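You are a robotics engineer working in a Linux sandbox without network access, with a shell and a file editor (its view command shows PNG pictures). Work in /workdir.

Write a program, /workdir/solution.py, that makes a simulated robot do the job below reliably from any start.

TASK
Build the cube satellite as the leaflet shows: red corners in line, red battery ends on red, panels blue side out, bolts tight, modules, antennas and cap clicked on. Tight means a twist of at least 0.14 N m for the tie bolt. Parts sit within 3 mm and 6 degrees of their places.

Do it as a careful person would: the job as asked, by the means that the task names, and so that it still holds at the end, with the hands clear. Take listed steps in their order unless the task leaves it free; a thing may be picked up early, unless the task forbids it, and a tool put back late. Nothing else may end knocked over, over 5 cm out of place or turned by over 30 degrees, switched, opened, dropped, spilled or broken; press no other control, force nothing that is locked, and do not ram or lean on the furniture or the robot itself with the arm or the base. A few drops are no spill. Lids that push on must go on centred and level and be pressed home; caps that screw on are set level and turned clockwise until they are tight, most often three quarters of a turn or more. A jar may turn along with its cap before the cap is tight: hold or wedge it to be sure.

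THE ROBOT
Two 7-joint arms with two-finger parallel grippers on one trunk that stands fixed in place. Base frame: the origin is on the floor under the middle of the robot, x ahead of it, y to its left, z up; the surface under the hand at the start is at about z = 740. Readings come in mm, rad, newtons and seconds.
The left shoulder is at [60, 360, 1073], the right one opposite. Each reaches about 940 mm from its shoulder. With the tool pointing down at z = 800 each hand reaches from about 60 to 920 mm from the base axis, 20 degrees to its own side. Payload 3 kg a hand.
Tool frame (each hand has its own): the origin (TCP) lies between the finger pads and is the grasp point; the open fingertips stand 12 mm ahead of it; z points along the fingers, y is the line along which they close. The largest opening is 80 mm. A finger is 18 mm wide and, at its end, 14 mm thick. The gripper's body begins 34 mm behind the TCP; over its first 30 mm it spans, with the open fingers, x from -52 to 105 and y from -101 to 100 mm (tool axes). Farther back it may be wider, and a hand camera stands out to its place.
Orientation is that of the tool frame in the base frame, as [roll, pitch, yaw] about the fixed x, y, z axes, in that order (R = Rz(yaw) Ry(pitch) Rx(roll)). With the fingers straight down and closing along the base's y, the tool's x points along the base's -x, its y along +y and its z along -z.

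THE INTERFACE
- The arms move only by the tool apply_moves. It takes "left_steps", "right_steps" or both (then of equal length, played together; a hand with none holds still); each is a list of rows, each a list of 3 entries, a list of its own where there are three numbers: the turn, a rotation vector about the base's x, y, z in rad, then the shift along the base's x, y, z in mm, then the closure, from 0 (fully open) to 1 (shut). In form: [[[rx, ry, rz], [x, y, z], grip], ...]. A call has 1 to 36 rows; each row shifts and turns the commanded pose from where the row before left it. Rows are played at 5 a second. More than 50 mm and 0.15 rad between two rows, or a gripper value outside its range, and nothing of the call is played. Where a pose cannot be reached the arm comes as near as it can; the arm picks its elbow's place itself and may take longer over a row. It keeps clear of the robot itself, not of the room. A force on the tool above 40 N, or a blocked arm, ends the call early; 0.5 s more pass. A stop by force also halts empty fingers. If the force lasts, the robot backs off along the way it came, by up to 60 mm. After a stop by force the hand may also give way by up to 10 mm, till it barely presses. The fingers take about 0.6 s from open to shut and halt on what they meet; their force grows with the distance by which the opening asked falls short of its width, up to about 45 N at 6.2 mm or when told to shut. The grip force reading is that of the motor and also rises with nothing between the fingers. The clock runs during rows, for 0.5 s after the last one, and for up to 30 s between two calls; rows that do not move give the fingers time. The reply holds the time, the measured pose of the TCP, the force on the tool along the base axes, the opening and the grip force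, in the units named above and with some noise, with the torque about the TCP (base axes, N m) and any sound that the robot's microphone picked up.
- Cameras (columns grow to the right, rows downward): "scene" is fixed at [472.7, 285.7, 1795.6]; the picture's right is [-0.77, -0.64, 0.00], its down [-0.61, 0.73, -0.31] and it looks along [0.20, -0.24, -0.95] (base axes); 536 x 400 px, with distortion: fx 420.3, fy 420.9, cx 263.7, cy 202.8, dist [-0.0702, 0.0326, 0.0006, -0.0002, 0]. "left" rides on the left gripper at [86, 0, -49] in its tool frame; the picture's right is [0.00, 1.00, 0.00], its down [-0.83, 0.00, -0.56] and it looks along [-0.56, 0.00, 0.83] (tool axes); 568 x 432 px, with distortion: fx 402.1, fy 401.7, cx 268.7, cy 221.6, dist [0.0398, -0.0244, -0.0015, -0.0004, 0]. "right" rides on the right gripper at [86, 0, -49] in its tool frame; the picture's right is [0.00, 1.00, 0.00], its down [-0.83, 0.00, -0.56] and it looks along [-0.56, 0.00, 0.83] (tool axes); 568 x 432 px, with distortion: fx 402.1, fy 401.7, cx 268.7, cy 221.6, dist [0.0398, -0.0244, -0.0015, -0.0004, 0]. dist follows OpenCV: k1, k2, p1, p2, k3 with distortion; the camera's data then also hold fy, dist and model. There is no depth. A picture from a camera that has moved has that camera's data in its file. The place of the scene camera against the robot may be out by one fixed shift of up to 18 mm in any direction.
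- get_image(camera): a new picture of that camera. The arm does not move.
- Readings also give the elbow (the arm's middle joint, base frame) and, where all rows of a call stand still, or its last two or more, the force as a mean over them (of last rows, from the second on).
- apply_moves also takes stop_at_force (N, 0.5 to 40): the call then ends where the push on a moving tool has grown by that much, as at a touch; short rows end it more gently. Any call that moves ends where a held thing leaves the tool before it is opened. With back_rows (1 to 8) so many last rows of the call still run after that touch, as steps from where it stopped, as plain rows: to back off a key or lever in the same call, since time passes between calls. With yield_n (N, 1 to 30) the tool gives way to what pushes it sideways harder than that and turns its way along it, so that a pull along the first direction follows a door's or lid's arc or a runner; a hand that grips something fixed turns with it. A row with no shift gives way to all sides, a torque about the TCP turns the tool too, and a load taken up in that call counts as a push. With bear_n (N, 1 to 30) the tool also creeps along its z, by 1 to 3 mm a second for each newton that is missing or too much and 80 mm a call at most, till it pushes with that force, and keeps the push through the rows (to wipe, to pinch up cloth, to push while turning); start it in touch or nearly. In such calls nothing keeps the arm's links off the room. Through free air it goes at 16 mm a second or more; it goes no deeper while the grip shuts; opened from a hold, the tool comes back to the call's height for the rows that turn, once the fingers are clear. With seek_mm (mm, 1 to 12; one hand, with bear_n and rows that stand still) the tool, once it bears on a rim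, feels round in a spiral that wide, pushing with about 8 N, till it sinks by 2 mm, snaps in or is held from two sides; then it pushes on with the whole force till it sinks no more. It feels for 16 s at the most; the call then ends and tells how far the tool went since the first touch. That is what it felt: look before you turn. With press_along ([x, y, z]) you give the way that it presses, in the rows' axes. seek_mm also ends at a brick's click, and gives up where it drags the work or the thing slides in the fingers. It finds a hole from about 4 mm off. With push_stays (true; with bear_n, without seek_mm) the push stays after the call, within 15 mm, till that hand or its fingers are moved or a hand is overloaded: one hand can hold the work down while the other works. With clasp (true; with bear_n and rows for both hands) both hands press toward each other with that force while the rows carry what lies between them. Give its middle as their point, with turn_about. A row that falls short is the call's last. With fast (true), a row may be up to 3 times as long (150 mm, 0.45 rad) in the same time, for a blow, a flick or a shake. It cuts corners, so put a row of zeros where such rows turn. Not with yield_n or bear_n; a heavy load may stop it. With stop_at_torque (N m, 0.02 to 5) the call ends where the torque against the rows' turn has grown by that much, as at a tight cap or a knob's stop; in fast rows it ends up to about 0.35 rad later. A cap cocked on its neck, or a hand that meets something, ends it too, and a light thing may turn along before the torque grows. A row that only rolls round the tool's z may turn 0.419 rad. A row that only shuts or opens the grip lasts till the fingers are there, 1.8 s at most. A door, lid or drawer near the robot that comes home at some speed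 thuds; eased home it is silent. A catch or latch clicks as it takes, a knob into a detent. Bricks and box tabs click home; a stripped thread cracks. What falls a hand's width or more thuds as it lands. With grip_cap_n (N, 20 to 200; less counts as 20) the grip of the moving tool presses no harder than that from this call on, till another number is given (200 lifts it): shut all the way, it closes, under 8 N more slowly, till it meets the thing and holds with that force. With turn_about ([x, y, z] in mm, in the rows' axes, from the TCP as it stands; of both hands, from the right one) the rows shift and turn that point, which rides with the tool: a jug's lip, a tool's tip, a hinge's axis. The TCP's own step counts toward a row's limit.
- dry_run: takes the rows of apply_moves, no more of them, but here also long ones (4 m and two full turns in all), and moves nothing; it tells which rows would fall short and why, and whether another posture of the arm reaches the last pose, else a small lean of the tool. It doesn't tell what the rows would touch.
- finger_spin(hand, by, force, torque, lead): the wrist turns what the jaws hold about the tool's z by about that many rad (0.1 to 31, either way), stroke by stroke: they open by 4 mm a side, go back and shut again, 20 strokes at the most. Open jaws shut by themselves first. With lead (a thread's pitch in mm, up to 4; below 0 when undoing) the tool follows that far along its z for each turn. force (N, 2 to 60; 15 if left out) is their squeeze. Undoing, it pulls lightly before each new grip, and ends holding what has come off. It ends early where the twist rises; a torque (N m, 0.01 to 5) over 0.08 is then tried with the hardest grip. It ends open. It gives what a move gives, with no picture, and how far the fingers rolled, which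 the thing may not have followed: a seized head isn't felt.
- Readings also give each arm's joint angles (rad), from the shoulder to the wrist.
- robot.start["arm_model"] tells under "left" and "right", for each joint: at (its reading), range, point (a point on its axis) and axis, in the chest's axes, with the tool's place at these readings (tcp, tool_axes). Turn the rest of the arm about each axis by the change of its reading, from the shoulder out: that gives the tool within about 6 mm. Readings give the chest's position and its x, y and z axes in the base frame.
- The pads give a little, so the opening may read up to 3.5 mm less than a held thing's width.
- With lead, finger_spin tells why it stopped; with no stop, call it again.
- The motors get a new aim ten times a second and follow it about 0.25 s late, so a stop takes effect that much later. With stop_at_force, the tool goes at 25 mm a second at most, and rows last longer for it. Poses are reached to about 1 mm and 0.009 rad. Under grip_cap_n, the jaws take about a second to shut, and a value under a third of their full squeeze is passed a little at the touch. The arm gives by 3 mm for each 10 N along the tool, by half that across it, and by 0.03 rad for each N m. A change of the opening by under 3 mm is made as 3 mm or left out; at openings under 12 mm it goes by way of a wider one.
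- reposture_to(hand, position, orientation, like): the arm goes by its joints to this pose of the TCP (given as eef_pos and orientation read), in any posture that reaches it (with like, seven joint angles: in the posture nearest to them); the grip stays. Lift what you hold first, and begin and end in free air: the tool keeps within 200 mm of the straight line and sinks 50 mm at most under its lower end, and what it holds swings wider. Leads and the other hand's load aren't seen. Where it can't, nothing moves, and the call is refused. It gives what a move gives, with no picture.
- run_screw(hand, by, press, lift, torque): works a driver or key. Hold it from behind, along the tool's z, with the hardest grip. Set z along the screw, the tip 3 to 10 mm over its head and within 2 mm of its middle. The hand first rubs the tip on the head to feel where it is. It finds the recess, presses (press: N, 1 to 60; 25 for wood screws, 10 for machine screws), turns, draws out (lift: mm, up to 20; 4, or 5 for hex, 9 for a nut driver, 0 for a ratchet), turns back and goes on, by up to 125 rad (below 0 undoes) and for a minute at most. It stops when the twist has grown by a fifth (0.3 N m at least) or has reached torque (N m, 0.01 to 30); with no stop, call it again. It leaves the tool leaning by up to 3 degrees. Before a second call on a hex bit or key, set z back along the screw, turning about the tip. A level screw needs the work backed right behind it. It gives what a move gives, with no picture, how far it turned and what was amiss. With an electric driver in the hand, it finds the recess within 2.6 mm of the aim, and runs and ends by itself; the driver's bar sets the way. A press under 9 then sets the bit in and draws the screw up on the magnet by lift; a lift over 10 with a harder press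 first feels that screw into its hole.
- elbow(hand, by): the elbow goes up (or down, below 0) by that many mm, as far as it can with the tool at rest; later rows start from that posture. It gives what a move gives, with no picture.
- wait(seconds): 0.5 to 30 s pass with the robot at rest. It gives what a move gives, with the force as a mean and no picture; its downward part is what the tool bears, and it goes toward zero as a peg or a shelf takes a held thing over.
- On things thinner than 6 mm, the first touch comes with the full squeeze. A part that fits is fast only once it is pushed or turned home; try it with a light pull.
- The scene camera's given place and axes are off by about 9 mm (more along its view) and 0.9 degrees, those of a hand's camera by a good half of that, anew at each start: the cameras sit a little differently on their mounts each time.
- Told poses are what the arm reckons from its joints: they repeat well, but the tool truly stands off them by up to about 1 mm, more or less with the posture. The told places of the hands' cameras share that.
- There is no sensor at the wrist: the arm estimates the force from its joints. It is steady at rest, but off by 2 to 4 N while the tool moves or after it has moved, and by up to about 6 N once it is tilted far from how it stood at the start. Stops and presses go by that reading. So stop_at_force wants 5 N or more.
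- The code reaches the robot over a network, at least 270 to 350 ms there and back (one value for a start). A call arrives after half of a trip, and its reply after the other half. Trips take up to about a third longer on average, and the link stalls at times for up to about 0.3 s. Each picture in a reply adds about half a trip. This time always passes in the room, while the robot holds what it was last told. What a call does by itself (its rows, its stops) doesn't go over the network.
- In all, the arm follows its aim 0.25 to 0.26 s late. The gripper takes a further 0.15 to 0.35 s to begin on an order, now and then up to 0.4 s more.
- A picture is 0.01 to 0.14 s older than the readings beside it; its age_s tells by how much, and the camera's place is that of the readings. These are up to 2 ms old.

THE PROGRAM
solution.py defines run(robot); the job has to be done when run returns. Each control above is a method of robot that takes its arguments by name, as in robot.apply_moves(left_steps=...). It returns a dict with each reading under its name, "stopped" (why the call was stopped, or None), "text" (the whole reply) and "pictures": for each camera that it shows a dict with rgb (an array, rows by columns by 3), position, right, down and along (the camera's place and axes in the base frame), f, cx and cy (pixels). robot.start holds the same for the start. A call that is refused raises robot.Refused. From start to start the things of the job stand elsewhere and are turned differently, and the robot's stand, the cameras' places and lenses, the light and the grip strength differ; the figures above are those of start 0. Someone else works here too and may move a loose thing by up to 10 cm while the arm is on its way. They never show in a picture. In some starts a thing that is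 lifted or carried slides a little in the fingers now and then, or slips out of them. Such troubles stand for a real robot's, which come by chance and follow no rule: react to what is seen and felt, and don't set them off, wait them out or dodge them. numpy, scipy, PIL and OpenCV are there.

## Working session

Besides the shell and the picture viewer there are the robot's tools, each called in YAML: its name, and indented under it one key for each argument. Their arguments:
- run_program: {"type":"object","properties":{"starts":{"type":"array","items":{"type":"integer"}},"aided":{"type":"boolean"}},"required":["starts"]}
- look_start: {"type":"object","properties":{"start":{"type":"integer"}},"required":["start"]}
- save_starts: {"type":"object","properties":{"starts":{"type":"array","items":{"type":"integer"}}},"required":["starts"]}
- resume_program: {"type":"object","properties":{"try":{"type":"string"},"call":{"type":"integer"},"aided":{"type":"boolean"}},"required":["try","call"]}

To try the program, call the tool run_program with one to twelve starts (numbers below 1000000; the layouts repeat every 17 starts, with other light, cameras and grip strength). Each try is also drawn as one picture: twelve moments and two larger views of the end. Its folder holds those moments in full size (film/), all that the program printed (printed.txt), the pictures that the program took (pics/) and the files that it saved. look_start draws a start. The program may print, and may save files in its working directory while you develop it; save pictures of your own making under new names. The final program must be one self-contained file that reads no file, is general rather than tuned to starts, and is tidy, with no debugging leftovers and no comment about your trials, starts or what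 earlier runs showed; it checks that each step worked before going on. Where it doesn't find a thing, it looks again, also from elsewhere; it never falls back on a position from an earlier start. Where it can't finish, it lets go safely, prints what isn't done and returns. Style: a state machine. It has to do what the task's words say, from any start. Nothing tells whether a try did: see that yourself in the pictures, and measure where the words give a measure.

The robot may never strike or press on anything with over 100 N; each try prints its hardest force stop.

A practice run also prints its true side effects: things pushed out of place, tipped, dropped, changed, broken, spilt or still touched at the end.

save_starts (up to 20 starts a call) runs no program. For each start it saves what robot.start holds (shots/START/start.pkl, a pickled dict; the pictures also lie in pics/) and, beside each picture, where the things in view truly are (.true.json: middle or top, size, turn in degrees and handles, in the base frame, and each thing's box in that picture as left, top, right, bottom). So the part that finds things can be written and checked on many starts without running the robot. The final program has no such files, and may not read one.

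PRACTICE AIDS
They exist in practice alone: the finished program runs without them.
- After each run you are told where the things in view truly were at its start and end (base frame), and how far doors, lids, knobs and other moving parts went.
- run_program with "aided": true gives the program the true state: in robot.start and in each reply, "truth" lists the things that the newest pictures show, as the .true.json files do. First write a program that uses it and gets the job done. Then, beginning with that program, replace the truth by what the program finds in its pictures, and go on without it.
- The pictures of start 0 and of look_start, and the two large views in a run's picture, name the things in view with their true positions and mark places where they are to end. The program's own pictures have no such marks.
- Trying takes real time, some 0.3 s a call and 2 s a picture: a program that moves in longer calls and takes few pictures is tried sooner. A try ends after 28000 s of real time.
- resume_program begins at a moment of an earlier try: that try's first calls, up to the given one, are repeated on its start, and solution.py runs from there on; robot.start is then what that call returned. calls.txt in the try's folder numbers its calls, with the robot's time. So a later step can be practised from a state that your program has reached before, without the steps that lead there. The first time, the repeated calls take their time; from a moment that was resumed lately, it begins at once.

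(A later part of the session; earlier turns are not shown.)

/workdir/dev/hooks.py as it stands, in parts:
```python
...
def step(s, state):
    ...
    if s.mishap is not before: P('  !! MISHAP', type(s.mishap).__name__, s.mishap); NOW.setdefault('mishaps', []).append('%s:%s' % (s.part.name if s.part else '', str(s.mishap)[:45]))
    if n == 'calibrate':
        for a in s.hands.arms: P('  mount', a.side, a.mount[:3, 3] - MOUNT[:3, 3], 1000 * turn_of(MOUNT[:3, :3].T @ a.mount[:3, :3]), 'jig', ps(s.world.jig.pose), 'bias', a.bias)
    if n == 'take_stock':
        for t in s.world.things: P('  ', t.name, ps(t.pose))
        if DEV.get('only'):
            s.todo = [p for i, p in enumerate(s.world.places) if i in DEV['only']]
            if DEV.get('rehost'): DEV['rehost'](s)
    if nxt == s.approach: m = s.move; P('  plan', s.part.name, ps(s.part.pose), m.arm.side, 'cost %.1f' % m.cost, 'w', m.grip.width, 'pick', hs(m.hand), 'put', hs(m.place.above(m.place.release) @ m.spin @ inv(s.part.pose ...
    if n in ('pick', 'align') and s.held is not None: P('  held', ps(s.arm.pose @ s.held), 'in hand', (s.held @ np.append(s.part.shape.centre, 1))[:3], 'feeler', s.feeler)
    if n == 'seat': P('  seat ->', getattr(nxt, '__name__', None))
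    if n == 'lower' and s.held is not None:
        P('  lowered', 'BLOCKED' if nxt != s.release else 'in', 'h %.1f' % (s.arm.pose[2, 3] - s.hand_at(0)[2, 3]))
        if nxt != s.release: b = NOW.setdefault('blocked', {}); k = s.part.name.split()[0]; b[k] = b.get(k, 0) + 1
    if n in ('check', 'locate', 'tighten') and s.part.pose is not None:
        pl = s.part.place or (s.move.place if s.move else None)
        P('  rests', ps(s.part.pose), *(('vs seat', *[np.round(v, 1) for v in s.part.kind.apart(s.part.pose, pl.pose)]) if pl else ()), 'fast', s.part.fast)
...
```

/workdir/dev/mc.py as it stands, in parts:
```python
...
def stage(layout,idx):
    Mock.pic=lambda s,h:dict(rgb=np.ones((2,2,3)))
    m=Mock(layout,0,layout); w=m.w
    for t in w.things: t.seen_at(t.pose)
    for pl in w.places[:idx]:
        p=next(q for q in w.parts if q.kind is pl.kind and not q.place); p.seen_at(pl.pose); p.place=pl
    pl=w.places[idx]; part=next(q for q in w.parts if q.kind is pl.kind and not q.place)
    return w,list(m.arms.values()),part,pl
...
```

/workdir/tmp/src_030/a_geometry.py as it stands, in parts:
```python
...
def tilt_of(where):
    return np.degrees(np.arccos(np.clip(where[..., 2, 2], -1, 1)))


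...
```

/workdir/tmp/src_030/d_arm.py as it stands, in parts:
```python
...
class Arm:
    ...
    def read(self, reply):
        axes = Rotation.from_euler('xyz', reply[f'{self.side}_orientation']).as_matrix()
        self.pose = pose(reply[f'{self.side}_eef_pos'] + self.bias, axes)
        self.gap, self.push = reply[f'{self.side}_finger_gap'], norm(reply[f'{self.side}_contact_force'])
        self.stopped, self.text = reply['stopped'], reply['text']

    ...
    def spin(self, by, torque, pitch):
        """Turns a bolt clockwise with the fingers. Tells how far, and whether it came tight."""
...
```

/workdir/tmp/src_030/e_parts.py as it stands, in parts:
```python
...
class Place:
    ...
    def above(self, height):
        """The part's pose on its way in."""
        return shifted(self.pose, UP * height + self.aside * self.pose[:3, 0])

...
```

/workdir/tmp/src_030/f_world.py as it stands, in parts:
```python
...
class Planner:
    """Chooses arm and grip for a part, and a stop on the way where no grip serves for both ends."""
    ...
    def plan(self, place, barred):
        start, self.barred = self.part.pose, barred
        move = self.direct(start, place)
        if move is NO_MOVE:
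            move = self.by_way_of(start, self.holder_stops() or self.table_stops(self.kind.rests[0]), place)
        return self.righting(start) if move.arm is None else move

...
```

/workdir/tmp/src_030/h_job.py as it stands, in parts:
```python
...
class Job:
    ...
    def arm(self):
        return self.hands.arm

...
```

```bash
cd /workdir && cat src/b_shapes.py && cat dev/mock.py dev/all.sh
```

```text
# ------------------------------------------------------------------ shapes

Solid = namedtuple('Solid', 'middle half is_round colour')
PAINT = 0.3


def box(x, y, z, colour='grey'):
    """Each size is a pair of bounds, or one number for plus and minus it."""
    bounds = np.array([(-s, s) if np.isscalar(s) else sorted(s) for s in (x, y, z)])
    return Solid(bounds.mean(1), (bounds[:, 1] - bounds[:, 0]) / 2, False, colour)


def rod(x, y, radius, z, colour='grey'):
    return box((x - radius, x + radius), (y - radius, y + radius), z, colour)._replace(is_round=True)


def coat(level):
    """The bounds of paint on a face."""
    return level - np.sign(level) * PAINT, level + np.sign(level) * 0.02


def moved(solids, by):
    return [solid._replace(middle=solid.middle + by) for solid in solids]


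def spread(half, spacing):
    count = max(1, round(2 * half / spacing))
    return (2 * np.arange(count) + 1 - count) * half / count


def edges_of(solid, spacing):
    """Yields point, direction, the two faces' normals and a sideways radius."""
    middle, half = solid.middle, solid.half
    if solid.is_round:
        for angle in spread(np.pi, min(0.7, spacing / half[0])):
            out = np.array([np.cos(angle), np.sin(angle), 0])
            for end in (UP, -UP):
                yield middle + out * half[0] + end * half[2], np.cross(UP, out), end, out, 0
        for z, side in itertools.product(spread(half[2], spacing), (1, -1)):
            if half[2] > 1:
                yield middle + UP * z, UP, X, -X, side * half[0]
        return
    for k, a, b in itertools.product(range(3), (1, -1), (1, -1)):
        along, one, other = np.roll(np.eye(3), -k, axis=0)
        for s in spread(half[k], spacing) if half[k] > 0.9 else ():
            yield middle + along * s + (a * one + b * other) * half, along, a * one, b * other, 0


def faces_of(solid, spacing):
    """Yields point and normal."""
    middle, half = solid.middle, solid.half
    if solid.is_round:
        for angle, z in itertools.product(spread(np.pi, min(1, spacing / half[0])),
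                                          spread(half[2], spacing)):
            out = np.array([np.cos(angle), np.sin(angle), 0])
            if half[2] > 1:
                yield middle + out * half[0] + UP * z, out
    for k, sign in itertools.product([2] if solid.is_round else range(3), (1, -1)):
        out, one, other = np.roll(np.eye(3), -k, axis=0)
        for a, b in itertools.product(spread(half @ one, spacing), spread(half @ other, spacing)):
            fits = np.hypot(a, b) < 0.85 * half[0] if solid.is_round else True
            if fits and min(half @ one, half @ other) > 0.7:
                yield middle + sign * out * half + a * one + b * other, sign * out


class Body:
    """Solids that rays can meet."""

    def __init__(self, solids):
        self.solids = solids
        self.middle, self.half, self.is_round, self.colour = map(np.array, zip(*solids))
        low, high = (self.middle - self.half).min(0), (self.middle + self.half).max(0)
        self.centre, self.radius = (low + high) / 2, norm(high - low) / 2

    def first_hit(self, origins, rays, grow=0.0):
        """For each ray, at how many of its lengths its line enters a solid."""
        rays = np.atleast_2d(rays) + 1e-7
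        origins = np.atleast_2d(origins)
        half = np.maximum(self.half + np.reshape(grow, (-1, 1)), 0)
        start = [origins[:, k, None] - self.middle[:, k] for k in range(3)]
        near, far = -np.inf, np.inf
        for k in range(3):
            middle, width = -start[k] / rays[:, k, None], half[:, k] / abs(rays[:, k, None])
            near, far = np.maximum(near, middle - width), np.minimum(far, middle + width)
        k = self.is_round
        if k.any():
            x, y, dx, dy = start[0][:, k], start[1][:, k], rays[:, :1], rays[:, 1:2]
            a, b = dx * dx + dy * dy, x * dx + y * dy
            root = np.sqrt(np.maximum(b * b - a * (x * x + y * y - half[k, 0] ** 2), 0))
            near[:, k] = np.maximum(near[:, k], (-b - root) / a)
            far[:, k] = np.minimum(far[:, k], (-b + root) / a)
        return np.where(near < far, near, np.inf).min(1)

    def lowest(self, where):
        """The height of the body's lowest point at a pose."""
        rise = abs(where[2, :3])
        round_drop = self.half[:, 2] * rise[2] + self.half[:, 0] * norm(rise[:2])
        return (placed(where, self.middle)[:, 2] - np.where(self.is_round, round_drop, self.half @ rise)).min()

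    def colour_at(self, points):
        """The colour of the last solid around each point; '' in the air."""
        offset = abs(points[:, None] - self.middle)
        inside = (offset < self.half).all(2)
        inside &= ~self.is_round | (norm(offset[..., :2], axis=2) < self.half[:, 0])
        last = len(self.solids) - 1 - inside[:, ::-1].argmax(1)
        return np.where(inside.any(1), self.colour[last], '')


class Shape(Body):
    """A body with points along its edges and on its faces.

    A search starts from patches of the key colour, of about the given area,
    that show at one of the anchors. A fit with the merit sure counts as found.
    """

    def __init__(self, solids, spacing, key=None, area=0, anchors=((0, 0, 0),), sure=1.0):
        super().__init__(solids)
        self.key, self.area, self.anchors, self.sure = key, area, np.array(anchors, float), sure
        rows = [row for solid in solids for row in edges_of(solid, spacing)]
        point, along, one, other, side = map(np.array, zip(*rows))
        air, left, right, core = (self.colour_at(point + 0.1 * (a * one + b * other))
                                  for a, b in ((1, 1), (1, -1), (-1, 1), (-1, -1)))
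        smooth = ((air == left) & (right == core)) | ((air == right) & (left == core))
        keep = (((air == '') | (left == '') | (right == '')) & ~smooth) | (side != 0)
        self.edge, self.along, self.side = point[keep], along[keep], side[keep]
        self.flanks = (np.where(((left != '') & (right == '') & (side == 0))[:, None], other, one)[keep],
                       np.where(((left == '') & (right != '') & (side == 0))[:, None], one, other)[keep])
        rows = [row for solid in solids for row in faces_of(solid, 1.6 * spacing)]
        point, normal = map(np.array, zip(*rows))
        keep = self.colour_at(point + 0.1 * normal) == ''
        self.skin = np.vstack([self.edge[self.side == 0], point[keep]])
        colour = self.colour_at(point - 0.1 * normal)
        keep &= np.isin(colour, list(HUES) + ['dark'])
        self.face, self.normal, self.face_colour = point[keep], normal[keep], colour[keep]

    def outline(self, where, eye):
        """The edge points that face the eye, and their directions."""
        views = unit(placed(inv(where), eye) - self.edge)
        across = np.cross(self.along, views)
        facing = np.maximum(*((flank * views).sum(1) for flank in self.flanks)) > 0.08
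        shown = (facing | (self.side != 0)) & (norm(across, axis=1) > 0.2)
        points = self.edge + self.side[:, None] * unit(across)
        return placed(where, points[shown]), self.along[shown] @ where[:3, :3].T


# Hue in degrees, its tolerance and the least saturation of each colour.
HUES = {'red': (353, 17, 0.35), 'orange': (19, 10, 0.5), 'yellow': (45, 15, 0.4),
        'green': (140, 28, 0.27), 'teal': (184, 17, 0.35), 'blue': (219, 16, 0.42),
        'purple': (268, 21, 0.3)}
CORNERS = [(1, 1), (1, -1), (-1, -1), (-1, 1)]
STOREY, SLOT, HOLE, PEG = 28.0, 46.4, 43.0, 37.0
PITCH, THREAD = 0.8, 5.0


def plate(height):
    """The square plate with four holes and a red corner, as on the jig and the top."""
    red = [box(x, y, (0, height + 0.02), 'red') for x, y in (
        ((-50.02, -39), (22, 39)), ((-39, -24), (26, 50.02)))]
    holes = [rod(HOLE * a, HOLE * b, 2.6, coat(height), 'dark') for a, b in CORNERS]
    return [box(50, 50, (0, height))] + red + holes


def deck(colour):
    solids = [box(44.5, 36, (1, 2.6), colour), box(36, 44.5, (1, 2.6), colour)]
    for a, b in CORNERS:
        paint = 'red' if (a, b) == (-1, 1) else 'grey'
        solids += [box((36 * a, 50 * a), (36 * b, 50 * b), (0, STOREY), paint),
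                   rod(HOLE * a, HOLE * b, 2.85, coat(STOREY), 'dark')]
        for low, high in ((48, 50), (42.5, 44.7)):
            solids += [box((33 * a, 36 * a), (low * b, high * b), (0, STOREY), paint),
                       box((low * a, high * a), (33 * b, 36 * b), (0, STOREY), paint)]
    for y in (39, -39):
        solids += [rod(8, y, 4.5, (2, STOREY), 'brass'), rod(8, y, 2, (STOREY, 32))]
    return solids


def filled(holder, part, slots, area):
    """The shape of a holder with a part in each slot, in the parts' axes."""
    axes = slots[0][:3, :3]
    points = [slot[:3, 3] @ axes for slot in slots]
    solids = [solid._replace(middle=solid.middle @ axes, half=abs(solid.half @ axes)) for solid in holder.solids]
    solids += [solid for point in points for solid in moved(part.solids, point)]
    return Shape(solids, 4, part.key, area, points + part.anchors[0], 1.1)


@functools.lru_cache(maxsize=None)
def stacked(base, *storeys):
    """One shape for a base and the storeys on it."""
    solids = [solid for k, storey in enumerate(storeys) for solid in moved(storey.solids, k * STOREY * UP)]
    return Shape(base.solids + solids, 4) if storeys else base


def battery_deck():
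    solids = deck('yellow') + [box(5.9, 20, (2, 24), 'dark')]
    for a in (1, -1):
        solids += [box((20.5 * a, 38.5 * a), (-33, -8.7), coat(2.6), 'red'),
                   box((24 * a, 35 * a), (-35.5, -33.5), (2, 16), 'red'),
                   box((24 * a, 35 * a), (33.5, 35.5), (2, 16))]
        solids += [box((x * a - 1, x * a + 1), (y - 3.3, y + 3.3), (2, 11), 'dark')
                   for x in (19.3, 39.7) for y in (24, -24)]
    return Shape(solids, 4, 'yellow', 5000)


def socket_deck(colour):
    rim = [box((-37.35, -34.6), 18.35, (2, 9)), box((-17.4, -14.65), 18.35, (2, 9)),
           box((-37.35, -14.65), (15.6, 18.35), (2, 9)), box((-37.35, -14.65), (-18.35, -15.6), (2, 9))]
    return Shape(deck(colour) + rim + [box((2, 22), 18, (2, 23))], 4, colour, 5000)


def module(colour):
    solids = [box(7, 14, (0, 2), colour), box(8, 15, (1.4, 20.7), colour), box(5, 11, (20, 21), 'dark')]
    return Shape(solids, 2, colour, 700, [(0, 0, 10)])


BOLT_SOLIDS = [rod(0, 0, 2.42, (0.7, 12), 'thread'), rod(0, 0, 2.42, (12, 101)), rod(0, 0, 9.7, (100.3, 111.3), 'dark')]
ANTENNA_SOLIDS = [rod(0, 0, 6.7, (1, 21), 'yellow'), rod(0, 0, 5, (0, 24), 'yellow'),
                  rod(0, 0, 2, (24, 76.5), 'dark')]
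PANEL_SOLIDS = [box(1.1, 35.5, (2.5, 80.3)), box(1.1, 33, (0, 82.8)),
                box(coat(-1.1), 32, (4, 79), 'gold'), box(coat(-1.12), 27.7, (7.6, 39.9), 'dark'),
                box(coat(-1.12), 27.7, (42.8, 75.2), 'dark')]
BOLT_SLOTS = [at(0, y, 4) for y in (66, 22, -22, -66)]
ANTENNA_SLOTS = [at(0, y, 4) for y in (20, -20)]
PANEL_SLOTS = [at(x, y, 4) for x in (-24, 24) for y in (46, -46)]
CELL_SLOTS = [at(x, 0, 15, roll=90) for x in (-21, 21)]


class Catalogue:
    """The shapes of the parts and their holders."""

    def __init__(self):
        self.jig = Shape(
            [box(69.8, 77.6, (-22, -11), 'dark'), box(13.8, 69.5, (-12, -3.4))] + moved(plate(12), -12 * UP),
            4, 'red', 500, [(-34, 35, 0)])
        self.jig.marks = [(50 * a, 50 * b, 0) for a, b in CORNERS]
        self.pads = Shape([box((8.5, 8.75), (40 * side, 49.35 * side), (-5.5, 9.7), 'dark') for side in (1, -1)], 0.7)
        self.pads.marks = [(8.75, 49.35 * side, 9.7) for side in (1, -1)]
        self.yellow = battery_deck()
        self.green, self.blue = socket_deck('green'), socket_deck('blue')
        self.top = Shape(
            plate(6) + [rod(0, 0, 11.8, (6, 20.8), 'dark')]
            + [rod(x, 0, 3, (6, 13.3), 'yellow') for x in (PEG, -PEG)]
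            + [rod(8, y, 2.45, coat(6), 'dark') for y in (39, -39)], 3, 'red', 500, [(-34, 35, 6)])
        self.orange, self.purple = module('orange'), module('purple')
        self.cell = Shape([rod(0, 0, 9, (-32.2, 20), 'teal'), rod(0, 0, 9, (20, 31.5), 'red')],
                          2.5, 'teal', 950, [(0, 0, -6)])
        self.cap = Shape([rod(0, 0, 14.9, (0, 16), 'red')], 2, 'red', 850, [(0, 0, 8)], 1.15)
        self.bolt = Shape(BOLT_SOLIDS, 2.5, 'dark', 400, [(0, 0, 106)])
        self.antenna = Shape(ANTENNA_SOLIDS, 2, 'yellow', 250, [(0, 0, 12)])
        self.panel = Shape(PANEL_SOLIDS, 3, 'dark', 3000, [(0, 0, 41.5)], 1.1)
        self.cradle = Shape([box(38, 36, (0, 4.5))] + [
            box((x - 1.5, x + 1.5), (y - 2.5, y + 2.5), (4, 12))
            for x in (-32, -10, 10, 32) for y in (21, -21)], 4)
        self.bolt_block = Shape([box(14, 82, (0, 44.4))], 5)
        self.antenna_stand = Shape([box(14, 34, (0, 4.5))], 3)
        self.panel_rack = Shape([box(35, 90, (0, 4))] + [
            solid for slot in PANEL_SLOTS for solid in moved(
                [box(5.3, 40, (0, 16)), box(1.5, 36.5, coat(16), 'slot')], slot[:3, 3])], 5)


"""mock.py layout [slip] [seed] [only]: kinematic stand-in for the robot"""
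import os; os.environ['OMP_NUM_THREADS']=os.environ['OPENBLAS_NUM_THREADS']='1'
exec(open('/workdir/dev/t.py').read()); cv2.setNumThreads(1)
RGB=dict(grey=(150,150,155),red=(190,40,45),dark=(40,40,45),yellow=(205,165,25),green=(35,120,70),blue=(35,80,180),orange=(220,95,30),purple=(105,55,160),teal=(30,140,145),brass=(170,140,70),gold=(170,150,90),slot=(80,80,85),thread=(200,200,200))
def render(scene,cam,f=402.,size=(568,432),c=(268.7,221.6)):
    u,v=np.meshgrid(np.arange(size[0],dtype='f4'),np.arange(size[1],dtype='f4'))
    rays=np.dstack([(u-c[0])/f,(v-c[1])/f,np.ones_like(u)])@np.float32(cam[:3,:3].T); eye=cam[:3,3]
    depth=(TABLE-eye[2])/np.minimum(rays[...,2],-1e-3); img=np.empty(u.shape+(3,),'f4'); img[:]=(150,143,133)
    light=unit(np.array([.35,.5,.8])); cs=np.array(list(itertools.product((-1,1),repeat=3)))
    for body,T in scene:
        e=placed(inv(T),eye); L=np.float32(light@T[:3,:3])
        for s in body.solids:
            q=(placed(T,s.middle+cs*s.half)-eye)@cam[:3,:3]
            if q[:,2].max()<5: continue
            p=q[:,:2]/np.maximum(q[:,2:],5)*f+c; lo=np.clip(p.min(0),0,size).astype(int); hi=np.clip(p.max(0)+2,0,size).astype(int)
            if (hi<=lo).any(): continue
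            sl=np.s_[lo[1]:hi[1],lo[0]:hi[0]]; d=rays[sl]@np.float32(T[:3,:3])+1e-7; o=np.float32(e-s.middle); h=np.float32(s.half)
            m=-o/d; w=h/abs(d); n3=m-w; near=n3.max(2); far=(m+w).min(2); k=n3.argmax(2); sh=-np.sign(np.take_along_axis(d,k[...,None],2)[...,0])*L[k]
            if s.is_round:
                a=d[...,0]**2+d[...,1]**2; b=o[0]*d[...,0]+o[1]*d[...,1]; r=np.sqrt(np.maximum(b*b-a*(o[0]**2+o[1]**2-h[0]**2),0)); t=(-b-r)/a
                side=t>n3[...,2]; near=np.maximum(n3[...,2],t); far=np.minimum((m+w)[...,2],(-b+r)/a)
                sh=np.where(side,((o[0]+t*d[...,0])*L[0]+(o[1]+t*d[...,1])*L[1])/h[0],-np.sign(d[...,2])*L[2])
            hit=(near<far)&(near>0)&(near<depth[sl]+.004); depth[sl][hit]=near[hit]; img[sl][hit]=(.85+.35*sh[hit,None])*RGB[str(s.colour)]
    return np.uint8(np.clip(cv2.GaussianBlur(img,(0,0),.6)+np.random.normal(0,1.5,img.shape),0,255))
def flat(p,G,s,h):
    if p.name=='panel' and abs(G[1,0])>.9:
        G=pose(axes=turn(np.cross(G[:3,0],Y*np.sign(G[1,0]))))@G; G[1,3]=0; s.gap[h]=1.5
    return G
class Mock:
    class Refused(Exception): pass
    def __init__(s,layout,slip,seed):
        s.rng=rng=np.random.default_rng(seed); s.slip=slip; s.w=w=World(); w.surveyed=True; s.t=0; s.notes=[]
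        st=pickle.load(open(f'/workdir/shots/{layout}/start.pkl','rb')); d=json.load(open(f'/workdir/shots/{layout}/pics/000_scene.true.json')); d=d if isinstance(d,list) else d['things']
        w.jig.pose=at(770,100,762)
        for h,p in zip(w.holders,((630,-70),(730,-115),(730,-265),(844,-170))):
            h.pose=at(*p,740)
            for part,slot in zip([q for q in w.parts if q.kind is h.holds],h.slots): part.pose=slot[0].pose@(at(pitch=rng.uniform(-3,3)) if part.name=='panel' else at(pitch=rng.uniform(-1,1),roll=rng.uniform(-1,1)) if part.name!='cell' else at())
        for p in w.parts:
            if p.pose is None and p.name!='cap': t=[t for t in d if t['name'].startswith(p.name[:3])][0]; p.pose=at(*t['centre'][:2],740,t['yaw']+90)
        cap=[p for p in w.parts if p.name=='cap'][0]; cap.pose=at(*[(725,-366),(656,-253),(670,-266),(641,-314),(611,-331),(597,-253),(618,-268),(634,-310),(650,-272),(635,-349),(588,-210),(705,-329),(571,-251),(665,-321),(622,-170),(694,-336),(732,-358)][layout],740)
        s.T={};s.gap={};s.held={};s.mount={};s.sh={}
        for h in ('left','right'):
            s.T[h]=pose(st[h+'_eef_pos'],Rotation.from_euler('xyz',st[h+'_orientation']).as_matrix()); s.gap[h]=80.; s.held[h]=None
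            s.mount[h]=MOUNT@pose(rng.normal(0,1,3)*(2.5,2.5,5),turn(rng.normal(0,.006,3)))
        s.start=dict(s.reply(),arm_model=st['arm_model'],pictures={h:s.pic(h) for h in s.T}); s.start['chest position']=st['chest position']
        s.arms={h:Arm(s,h) for h in s.T}; s.fuse=None; s.meddle=[p for p in w.parts if p.name in('yellow deck','blue deck','orange module','cap','top plate') and rng.random()<slip]
        s.places=w.places+[p for h in w.holders for sl in h.slots for p in sl]; s.g=None
        for p in w.parts: p.turns=0
    def reply(s,stopped=None,text=''):
        r=dict(stopped=stopped,text=(stopped or '')+'\n'+text,time=round(s.t,1))
        for h in s.T: r.update({h+'_eef_pos':s.T[h][:3,3].round(1).tolist(),h+'_orientation':Rotation.from_matrix(s.T[h][:3,:3]).as_euler('xyz').round(3).tolist(),h+'_finger_gap':s.gap[h],h+'_gripper_force':0,h+'_contact_force':[0,0,0]})
        return r
    def pic(s,h):
        scene=s.w.scene()+[(Body([q for k in (1,-1) for g in [s.gap[h]/2] for q in (box(8.75,(k*g,k*(g+9.35)),(-5.5,9.7),'dark'),box(8.7,(k*(g+9.35),k*(g+14)),(-34,9.5)),box(8.7,(k*g,k*(g+9.35)),(-34,-5.5)))]),s.T[h])]+[(v[0].shape,s.T[k]@v[1]) for k,v in s.held.items() if v]
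        c=s.T[h]@MOUNT; return dict(rgb=render(scene,s.T[h]@s.mount[h]),position=c[:3,3],right=c[:3,0],down=c[:3,1],along=c[:3,2],f=402.,cx=268.7,cy=221.6)
    def get_image(s,camera):
        s.t+=.5; p=s.pic(camera); np.savez_compressed(f"{DIR}/{NOW['call']:03d}_{camera}",**p) if os.environ.get('PICS') else 0
        return dict(s.reply(),pictures={camera:p},truth=[dict(name=p.name,centre=placed(p.pose,p.shape.centre).round(1),yaw=round(yaw_of(p.pose),1),tilt=round(float(tilt_of(p.pose)),1)) for p in s.w.parts if p.pose is not None]+[dict(name=v[0].name,centre=placed(s.T[k]@v[1],v[0].shape.centre).round(1),yaw=0,tilt=0) for k,v in s.held.items() if v])
    def dry_run(s,**kw): return dict(text='every row is in reach')
    def note(s,m): s.notes.append(m); P('   @@',m)
    def slot_of(s,part,T):
        for pl in s.places:
            if pl.kind is part.kind and pl.host.pose is not None and (pl.host.kind is None or pl.host.place):
                d=T[:3,3]-pl.pose[:3,3]; tol={'cell':2.6,'bolt':1.3,'panel':1.4}.get(part.name,.8)+(1.5 if pl not in s.w.places else 0)
                if norm(d[:2])<tol+(2 if d[2]<pl.mouth-3 else 0) and part.kind.apart(T,pl.pose)[1]<5 and d[2]<pl.mouth+8: return pl
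    def ground(s):
        if s.g is None: s.g=s.w.ground()
        return s.g
    def drop(s,h,tumble):
        part,G=s.held[h]; T=s.T[h]@G; s.held[h]=None; pl=s.slot_of(part,T); g=s.ground()
        if pl:
            part.pose=shifted(min(pl.pose@part.kind.spins,key=lambda q:apart(q,T)[1]),UP*(2 if part.kind.clicks and not part.fast and pl in s.w.places else 4 if part.name=='bolt' and pl in s.w.places else 0)+np.r_[s.rng.normal(0,.15,2),0]); part.place=pl if pl in s.w.places else None
        else:
            rests=part.kind.rests; rests=[r for r in rests if abs(r[2,2])<.5] if part.name in('bolt','antenna') else [part.kind.lying(at(pitch=90))] if part.name=='panel' else rests
            c=placed(T,part.shape.centre)
            if tumble and len(rests)>1: R=at(yaw=s.rng.uniform(0,360))@rests[s.rng.integers(len(rests))]; c[:2]+=s.rng.normal(0,10,2)
            else: R=min((at(yaw=y)@r@sp for r in rests for sp in part.kind.spins for y in range(0,360,3)),key=lambda q:apart(q,T)[1])
            R=shifted(R,c-placed(R,part.shape.centre)); part.pose=shifted(R,UP*g.lift(part.shape,R,0))
            if tumble and part.shape.lowest(part.pose)>TABLE+1 and s.rng.random()<.7: s.shove(part,40); part.pose=part.kind.lying(part.pose,TABLE)
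            s.note('%s lies at %s'%(part.name,ps(part.pose)))
        s.g=None
    def shove(s,part,r):
        g=s.w.ground(part)
        for k in range(500):
            T=part.kind.lying(shifted(part.pose,turn(UP*s.rng.uniform(0,7))@X*(r+k/4)),TABLE)
            if g.lift(part.shape,T,12)<12.1 and 570<T[0,3]<900: part.pose=T; s.g=None; return
    def jaws(s,h,want):
        if s.held[h]:
            if want>s.gap[h]+1: s.drop(h,False); s.gap[h]=want
            return
        if want<s.gap[h]-1:
            for p in s.w.parts:
                if p.pose is None or norm(p.pose[:3,3]-s.T[h][:3,3])>130: continue
                q=placed(inv(s.T[h])@p.pose,p.shape.skin); q=q[(abs(q[:,0])<8.75)&(q[:,2]<12)&(q[:,2]>-5)&(abs(q[:,1])<s.gap[h]/2)]
                if len(q) and np.ptp(q[:,1])>want:
                    G=shifted(inv(s.T[h])@p.pose,-Y*(q[:,1].max()+q[:,1].min())/2); s.gap[h]=float(np.ptp(q[:,1])-.5); G=flat(p,G,s,h); s.held[h]=(p,G); p.pose=p.place=None; p.fast=False; s.g=None
                    s.fuse=int(s.rng.integers(4,25)) if s.rng.random()<s.slip and p.name not in('panel','bolt','antenna') else None; return
        s.gap[h]=want
    def apply_moves(s,left_steps=None,right_steps=None,stop_at_force=None):
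        h='left' if left_steps else 'right'; rows=left_steps or right_steps; s.t+=.85; text=''; hit=False
        assert 1<=len(rows)<=36
        for r,d,g in rows:
            assert norm(d)<=50 and norm(r)<=.15 and 0<=g<=1,(r,d,g)
            s.t+=max(.2,norm(d)/25 if stop_at_force else 0); s.jaws(h,80*(1-g)); T=pose(s.T[h][:3,3]+d,turn(r)@s.T[h][:3,:3])
            if s.arms[h].slack(T)<0: s.note('short of reach %.0f'%s.arms[h].slack(T))
            for p in list(s.meddle):
                if p.pose is not None and norm(p.pose[:3,3]-T[:3,3])<120: s.meddle.remove(p); s.shove(p,s.rng.uniform(60,100)); s.note('moved '+p.name)
            need=s.ground().hand_lift(T,s.gap[h],0,0)
            if s.held[h]:
                p,G=s.held[h]; pl=s.slot_of(p,T@G); firm=(stop_at_force or 0)>15
                own=pl.pose[2,3]+(2 if p.kind.clicks and not(firm or p.fast) and pl in s.w.places else 0)-(T@G)[2,3] if pl else s.ground().lift(p.shape,T@G,0)
                if pl and firm and own>-.5 and p.kind.clicks and not p.fast: p.fast=True; text+='heard: snap\n'
                need=max(need,own)
            elif (stop_at_force or 0)>15 and need>0:
                for p in s.w.parts:
                    if p.place and p.kind.clicks and not p.fast and norm(p.pose[:2,3]-T[:2,3])<16: p.fast=True; p.pose=shifted(p.pose,-2*UP); s.g=None; text+='heard: snap\n'; need-=2
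            if need>.3 and d[2]<0 and stop_at_force: s.T[h]=shifted(T,UP*need); return s.reply('the force on the tool changed',text)
            if need>.6 and not hit and not(d[2]>0 and norm(d[:2])<.3) and norm(d)>.5: hit=True; s.note('COLLISION %.1f at %s'%(need,hs(T)))
            s.T[h]=T
            if s.held[h] and s.fuse is not None:
                s.fuse-=1
                if s.fuse<0: s.note('slip'); s.drop(h,True); s.gap[h]=0; return s.reply('the held thing left the tool',text)
        return s.reply(None,text)
    def finger_spin(s,hand,by,force,torque,lead):
        s.t+=30
        for p in s.w.parts:
            if p.name=='bolt' and p.place and norm(placed(p.pose,(0,0,105))-placed(s.T[hand],(0,0,8)))<4:
                d=min(by,31-p.turns); p.turns+=d; p.pose=shifted(p.pose,-UP*d/7.85); s.T[hand]=shifted(s.T[hand],-UP*d/7.85); s.g=None; s.gap[hand]=27.; p.fast=p.turns>=31
                return s.reply(None,'fingers rolled: %.2f\n'%d+('the twist at the wrist rose to the torque asked for' if p.fast else ''))
        s.note('spin on nothing'); return s.reply()
if __name__=='__main__':
    a=sys.argv[1:]+[None]*4; layout,slip,seed=int(a[0]),float(a[1] or 0),int(a[2] or a[0])
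    DIR=f'/workdir/tmp/mock/{layout}_{seed}'; os.makedirs(DIR,exist_ok=True); os.chdir(DIR)
    DEV=eval(a[3] or '{}'); exec(open('/workdir/dev/hooks.py').read())
    m=Mock(layout,slip,seed); run(m)
    print(layout,seed,'undone',[p.name for p in m.w.parts if not p.place or (p.kind.clicks or p.name=='bolt') and not p.fast],m.notes)
#!/bin/bash
# all.sh slip seedoffset layouts...
slip=$1; off=$2; shift 2; rm -rf /workdir/tmp/src_snap; 
for l in "$@"; do echo $l; done | xargs -P 2 -I{} sh -c "timeout 600 python3 /workdir/dev/mock.py {} $slip \$(({}+$off)) \"dict(save=False)\" 2>&1 | tail -3 | grep -v 'is built' | cut -c1-600"
```

```bash
cd /workdir && cat dev/sub.py && cat > dev/nom.py <<'EOF'
"""nom.py: nominal plans for all layouts"""
src=open('/workdir/dev/mc.py').read(); exec(src[:src.index("\nif __name__=='__main__'")])
def hs(T): return '(y%.0f l%.0f)' % (np.degrees(np.arctan2(-T[1, 0] - T[0, 1], T[1, 1] - T[0, 0])), (180 - tilt_of(T)) * -np.sign(T[2, 0] * -1 or 1))
for layout in map(int,sys.argv[1:]):
    for idx in range(19):
        if layout and idx not in (0,3,4,5,6,11,16): continue
        w,arms,part,pl=stage(layout,idx)
        parts=[p for p in w.parts if p.kind is pl.kind and not p.place]
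        mv,part=min(((Planner(w,arms,p).plan(pl,set()),p) for p in parts),key=lambda x:x[0].cost)
        if mv.arm is None: print(layout,idx,part.name,'NONE'); continue
        print(layout,idx,part.name,mv.arm.side,'w',mv.grip.width,hs(mv.hand),hs(mv.place.above(mv.place.release)@mv.spin@inv(part.pose)@mv.hand),'FINAL' if mv.place is pl else 'RELAY','cost %.1f'%mv.cost,flush=True)
EOF
(time python3 dev/nom.py 0 1 2 3 4 5 6 7 > tmp/nom_a0.txt) 2>&1 | grep real & python3 dev/nom.py 8 9 10 11 12 13 14 15 16 > tmp/nom_b0.txt; wait; head -19 tmp/nom_a0.txt; cat tmp/nom_a0.txt tmp/nom_b0.txt | grep -E 'RELAY|NONE'
```

```text
import os
def sub(f,a,b):
    f=f if f.startswith('/') else '/workdir/src/'+f if os.path.exists('/workdir/src/'+f) else '/workdir/'+f
    s=open(f).read(); assert s.count(a)==1,(f,a,s.count(a)); open(f,'w').write(s.replace(a,b))
real	0m59.444s
0 0 yellow deck left w 11.8 (y-95 l-0) (y-90 l-0) FINAL cost 0.3
0 1 cell left w 18 (y-90 l-15) (y-90 l-0) FINAL cost 1.3
0 2 cell left w 64 (y-0 l-0) (y0 l-0) RELAY cost 3.6
0 3 green deck left w 20 (y-77 l-0) (y-90 l-0) FINAL cost 0.3
0 4 orange module left w 30 (y3 l-25) (y0 l-25) FINAL cost 3.9
0 5 blue deck left w 20 (y-98 l-0) (y-90 l-0) FINAL cost 0.3
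0 6 purple module left w 30 (y-23 l-10) (y-0 l-10) FINAL cost 0.9
0 7 panel right w 2 (y-89 l30) (y180 l30) FINAL cost 4.1
0 8 panel right w 70.4 (y180 l9) (y-0 l6) RELAY cost 9.4
0 9 panel right w 70.4 (y180 l26) (y-90 l24) FINAL cost 2.8
0 10 panel right w 70.4 (y180 l14) (y180 l12) FINAL cost 1.0
0 11 top plate left w 23.6 (y-1 l-0) (y0 l-0) FINAL cost 0.0
0 12 bolt left w 19.4 (y60 l7) (y-135 l6) FINAL cost 0.4
0 13 bolt left w 19.4 (y-150 l12) (y165 l12) FINAL cost 0.9
0 14 bolt right w 19.4 (y0 l6) (y-150 l6) FINAL cost 0.4
0 15 bolt right w 19.4 (y0 l18) (y-150 l18) FINAL cost 1.0
0 16 cap right w 29 (y-30 l20) (y-150 l20) FINAL cost 1.2
0 17 antenna right w 4 (y45 l29) (y-150 l30) FINAL cost 2.3
0 18 antenna right w 4 (y-15 l12) (y-150 l12) FINAL cost 0.6
0 2 cell left w 64 (y-0 l-0) (y0 l-0) RELAY cost 3.6
0 8 panel right w 70.4 (y180 l9) (y-0 l6) RELAY cost 9.4
9 4 orange module left w 32 (y-2 l-15) (y28 l-15) RELAY cost 4.3
12 6 purple module right w 32 (y172 l30) (y163 l30) RELAY cost 5.6
```

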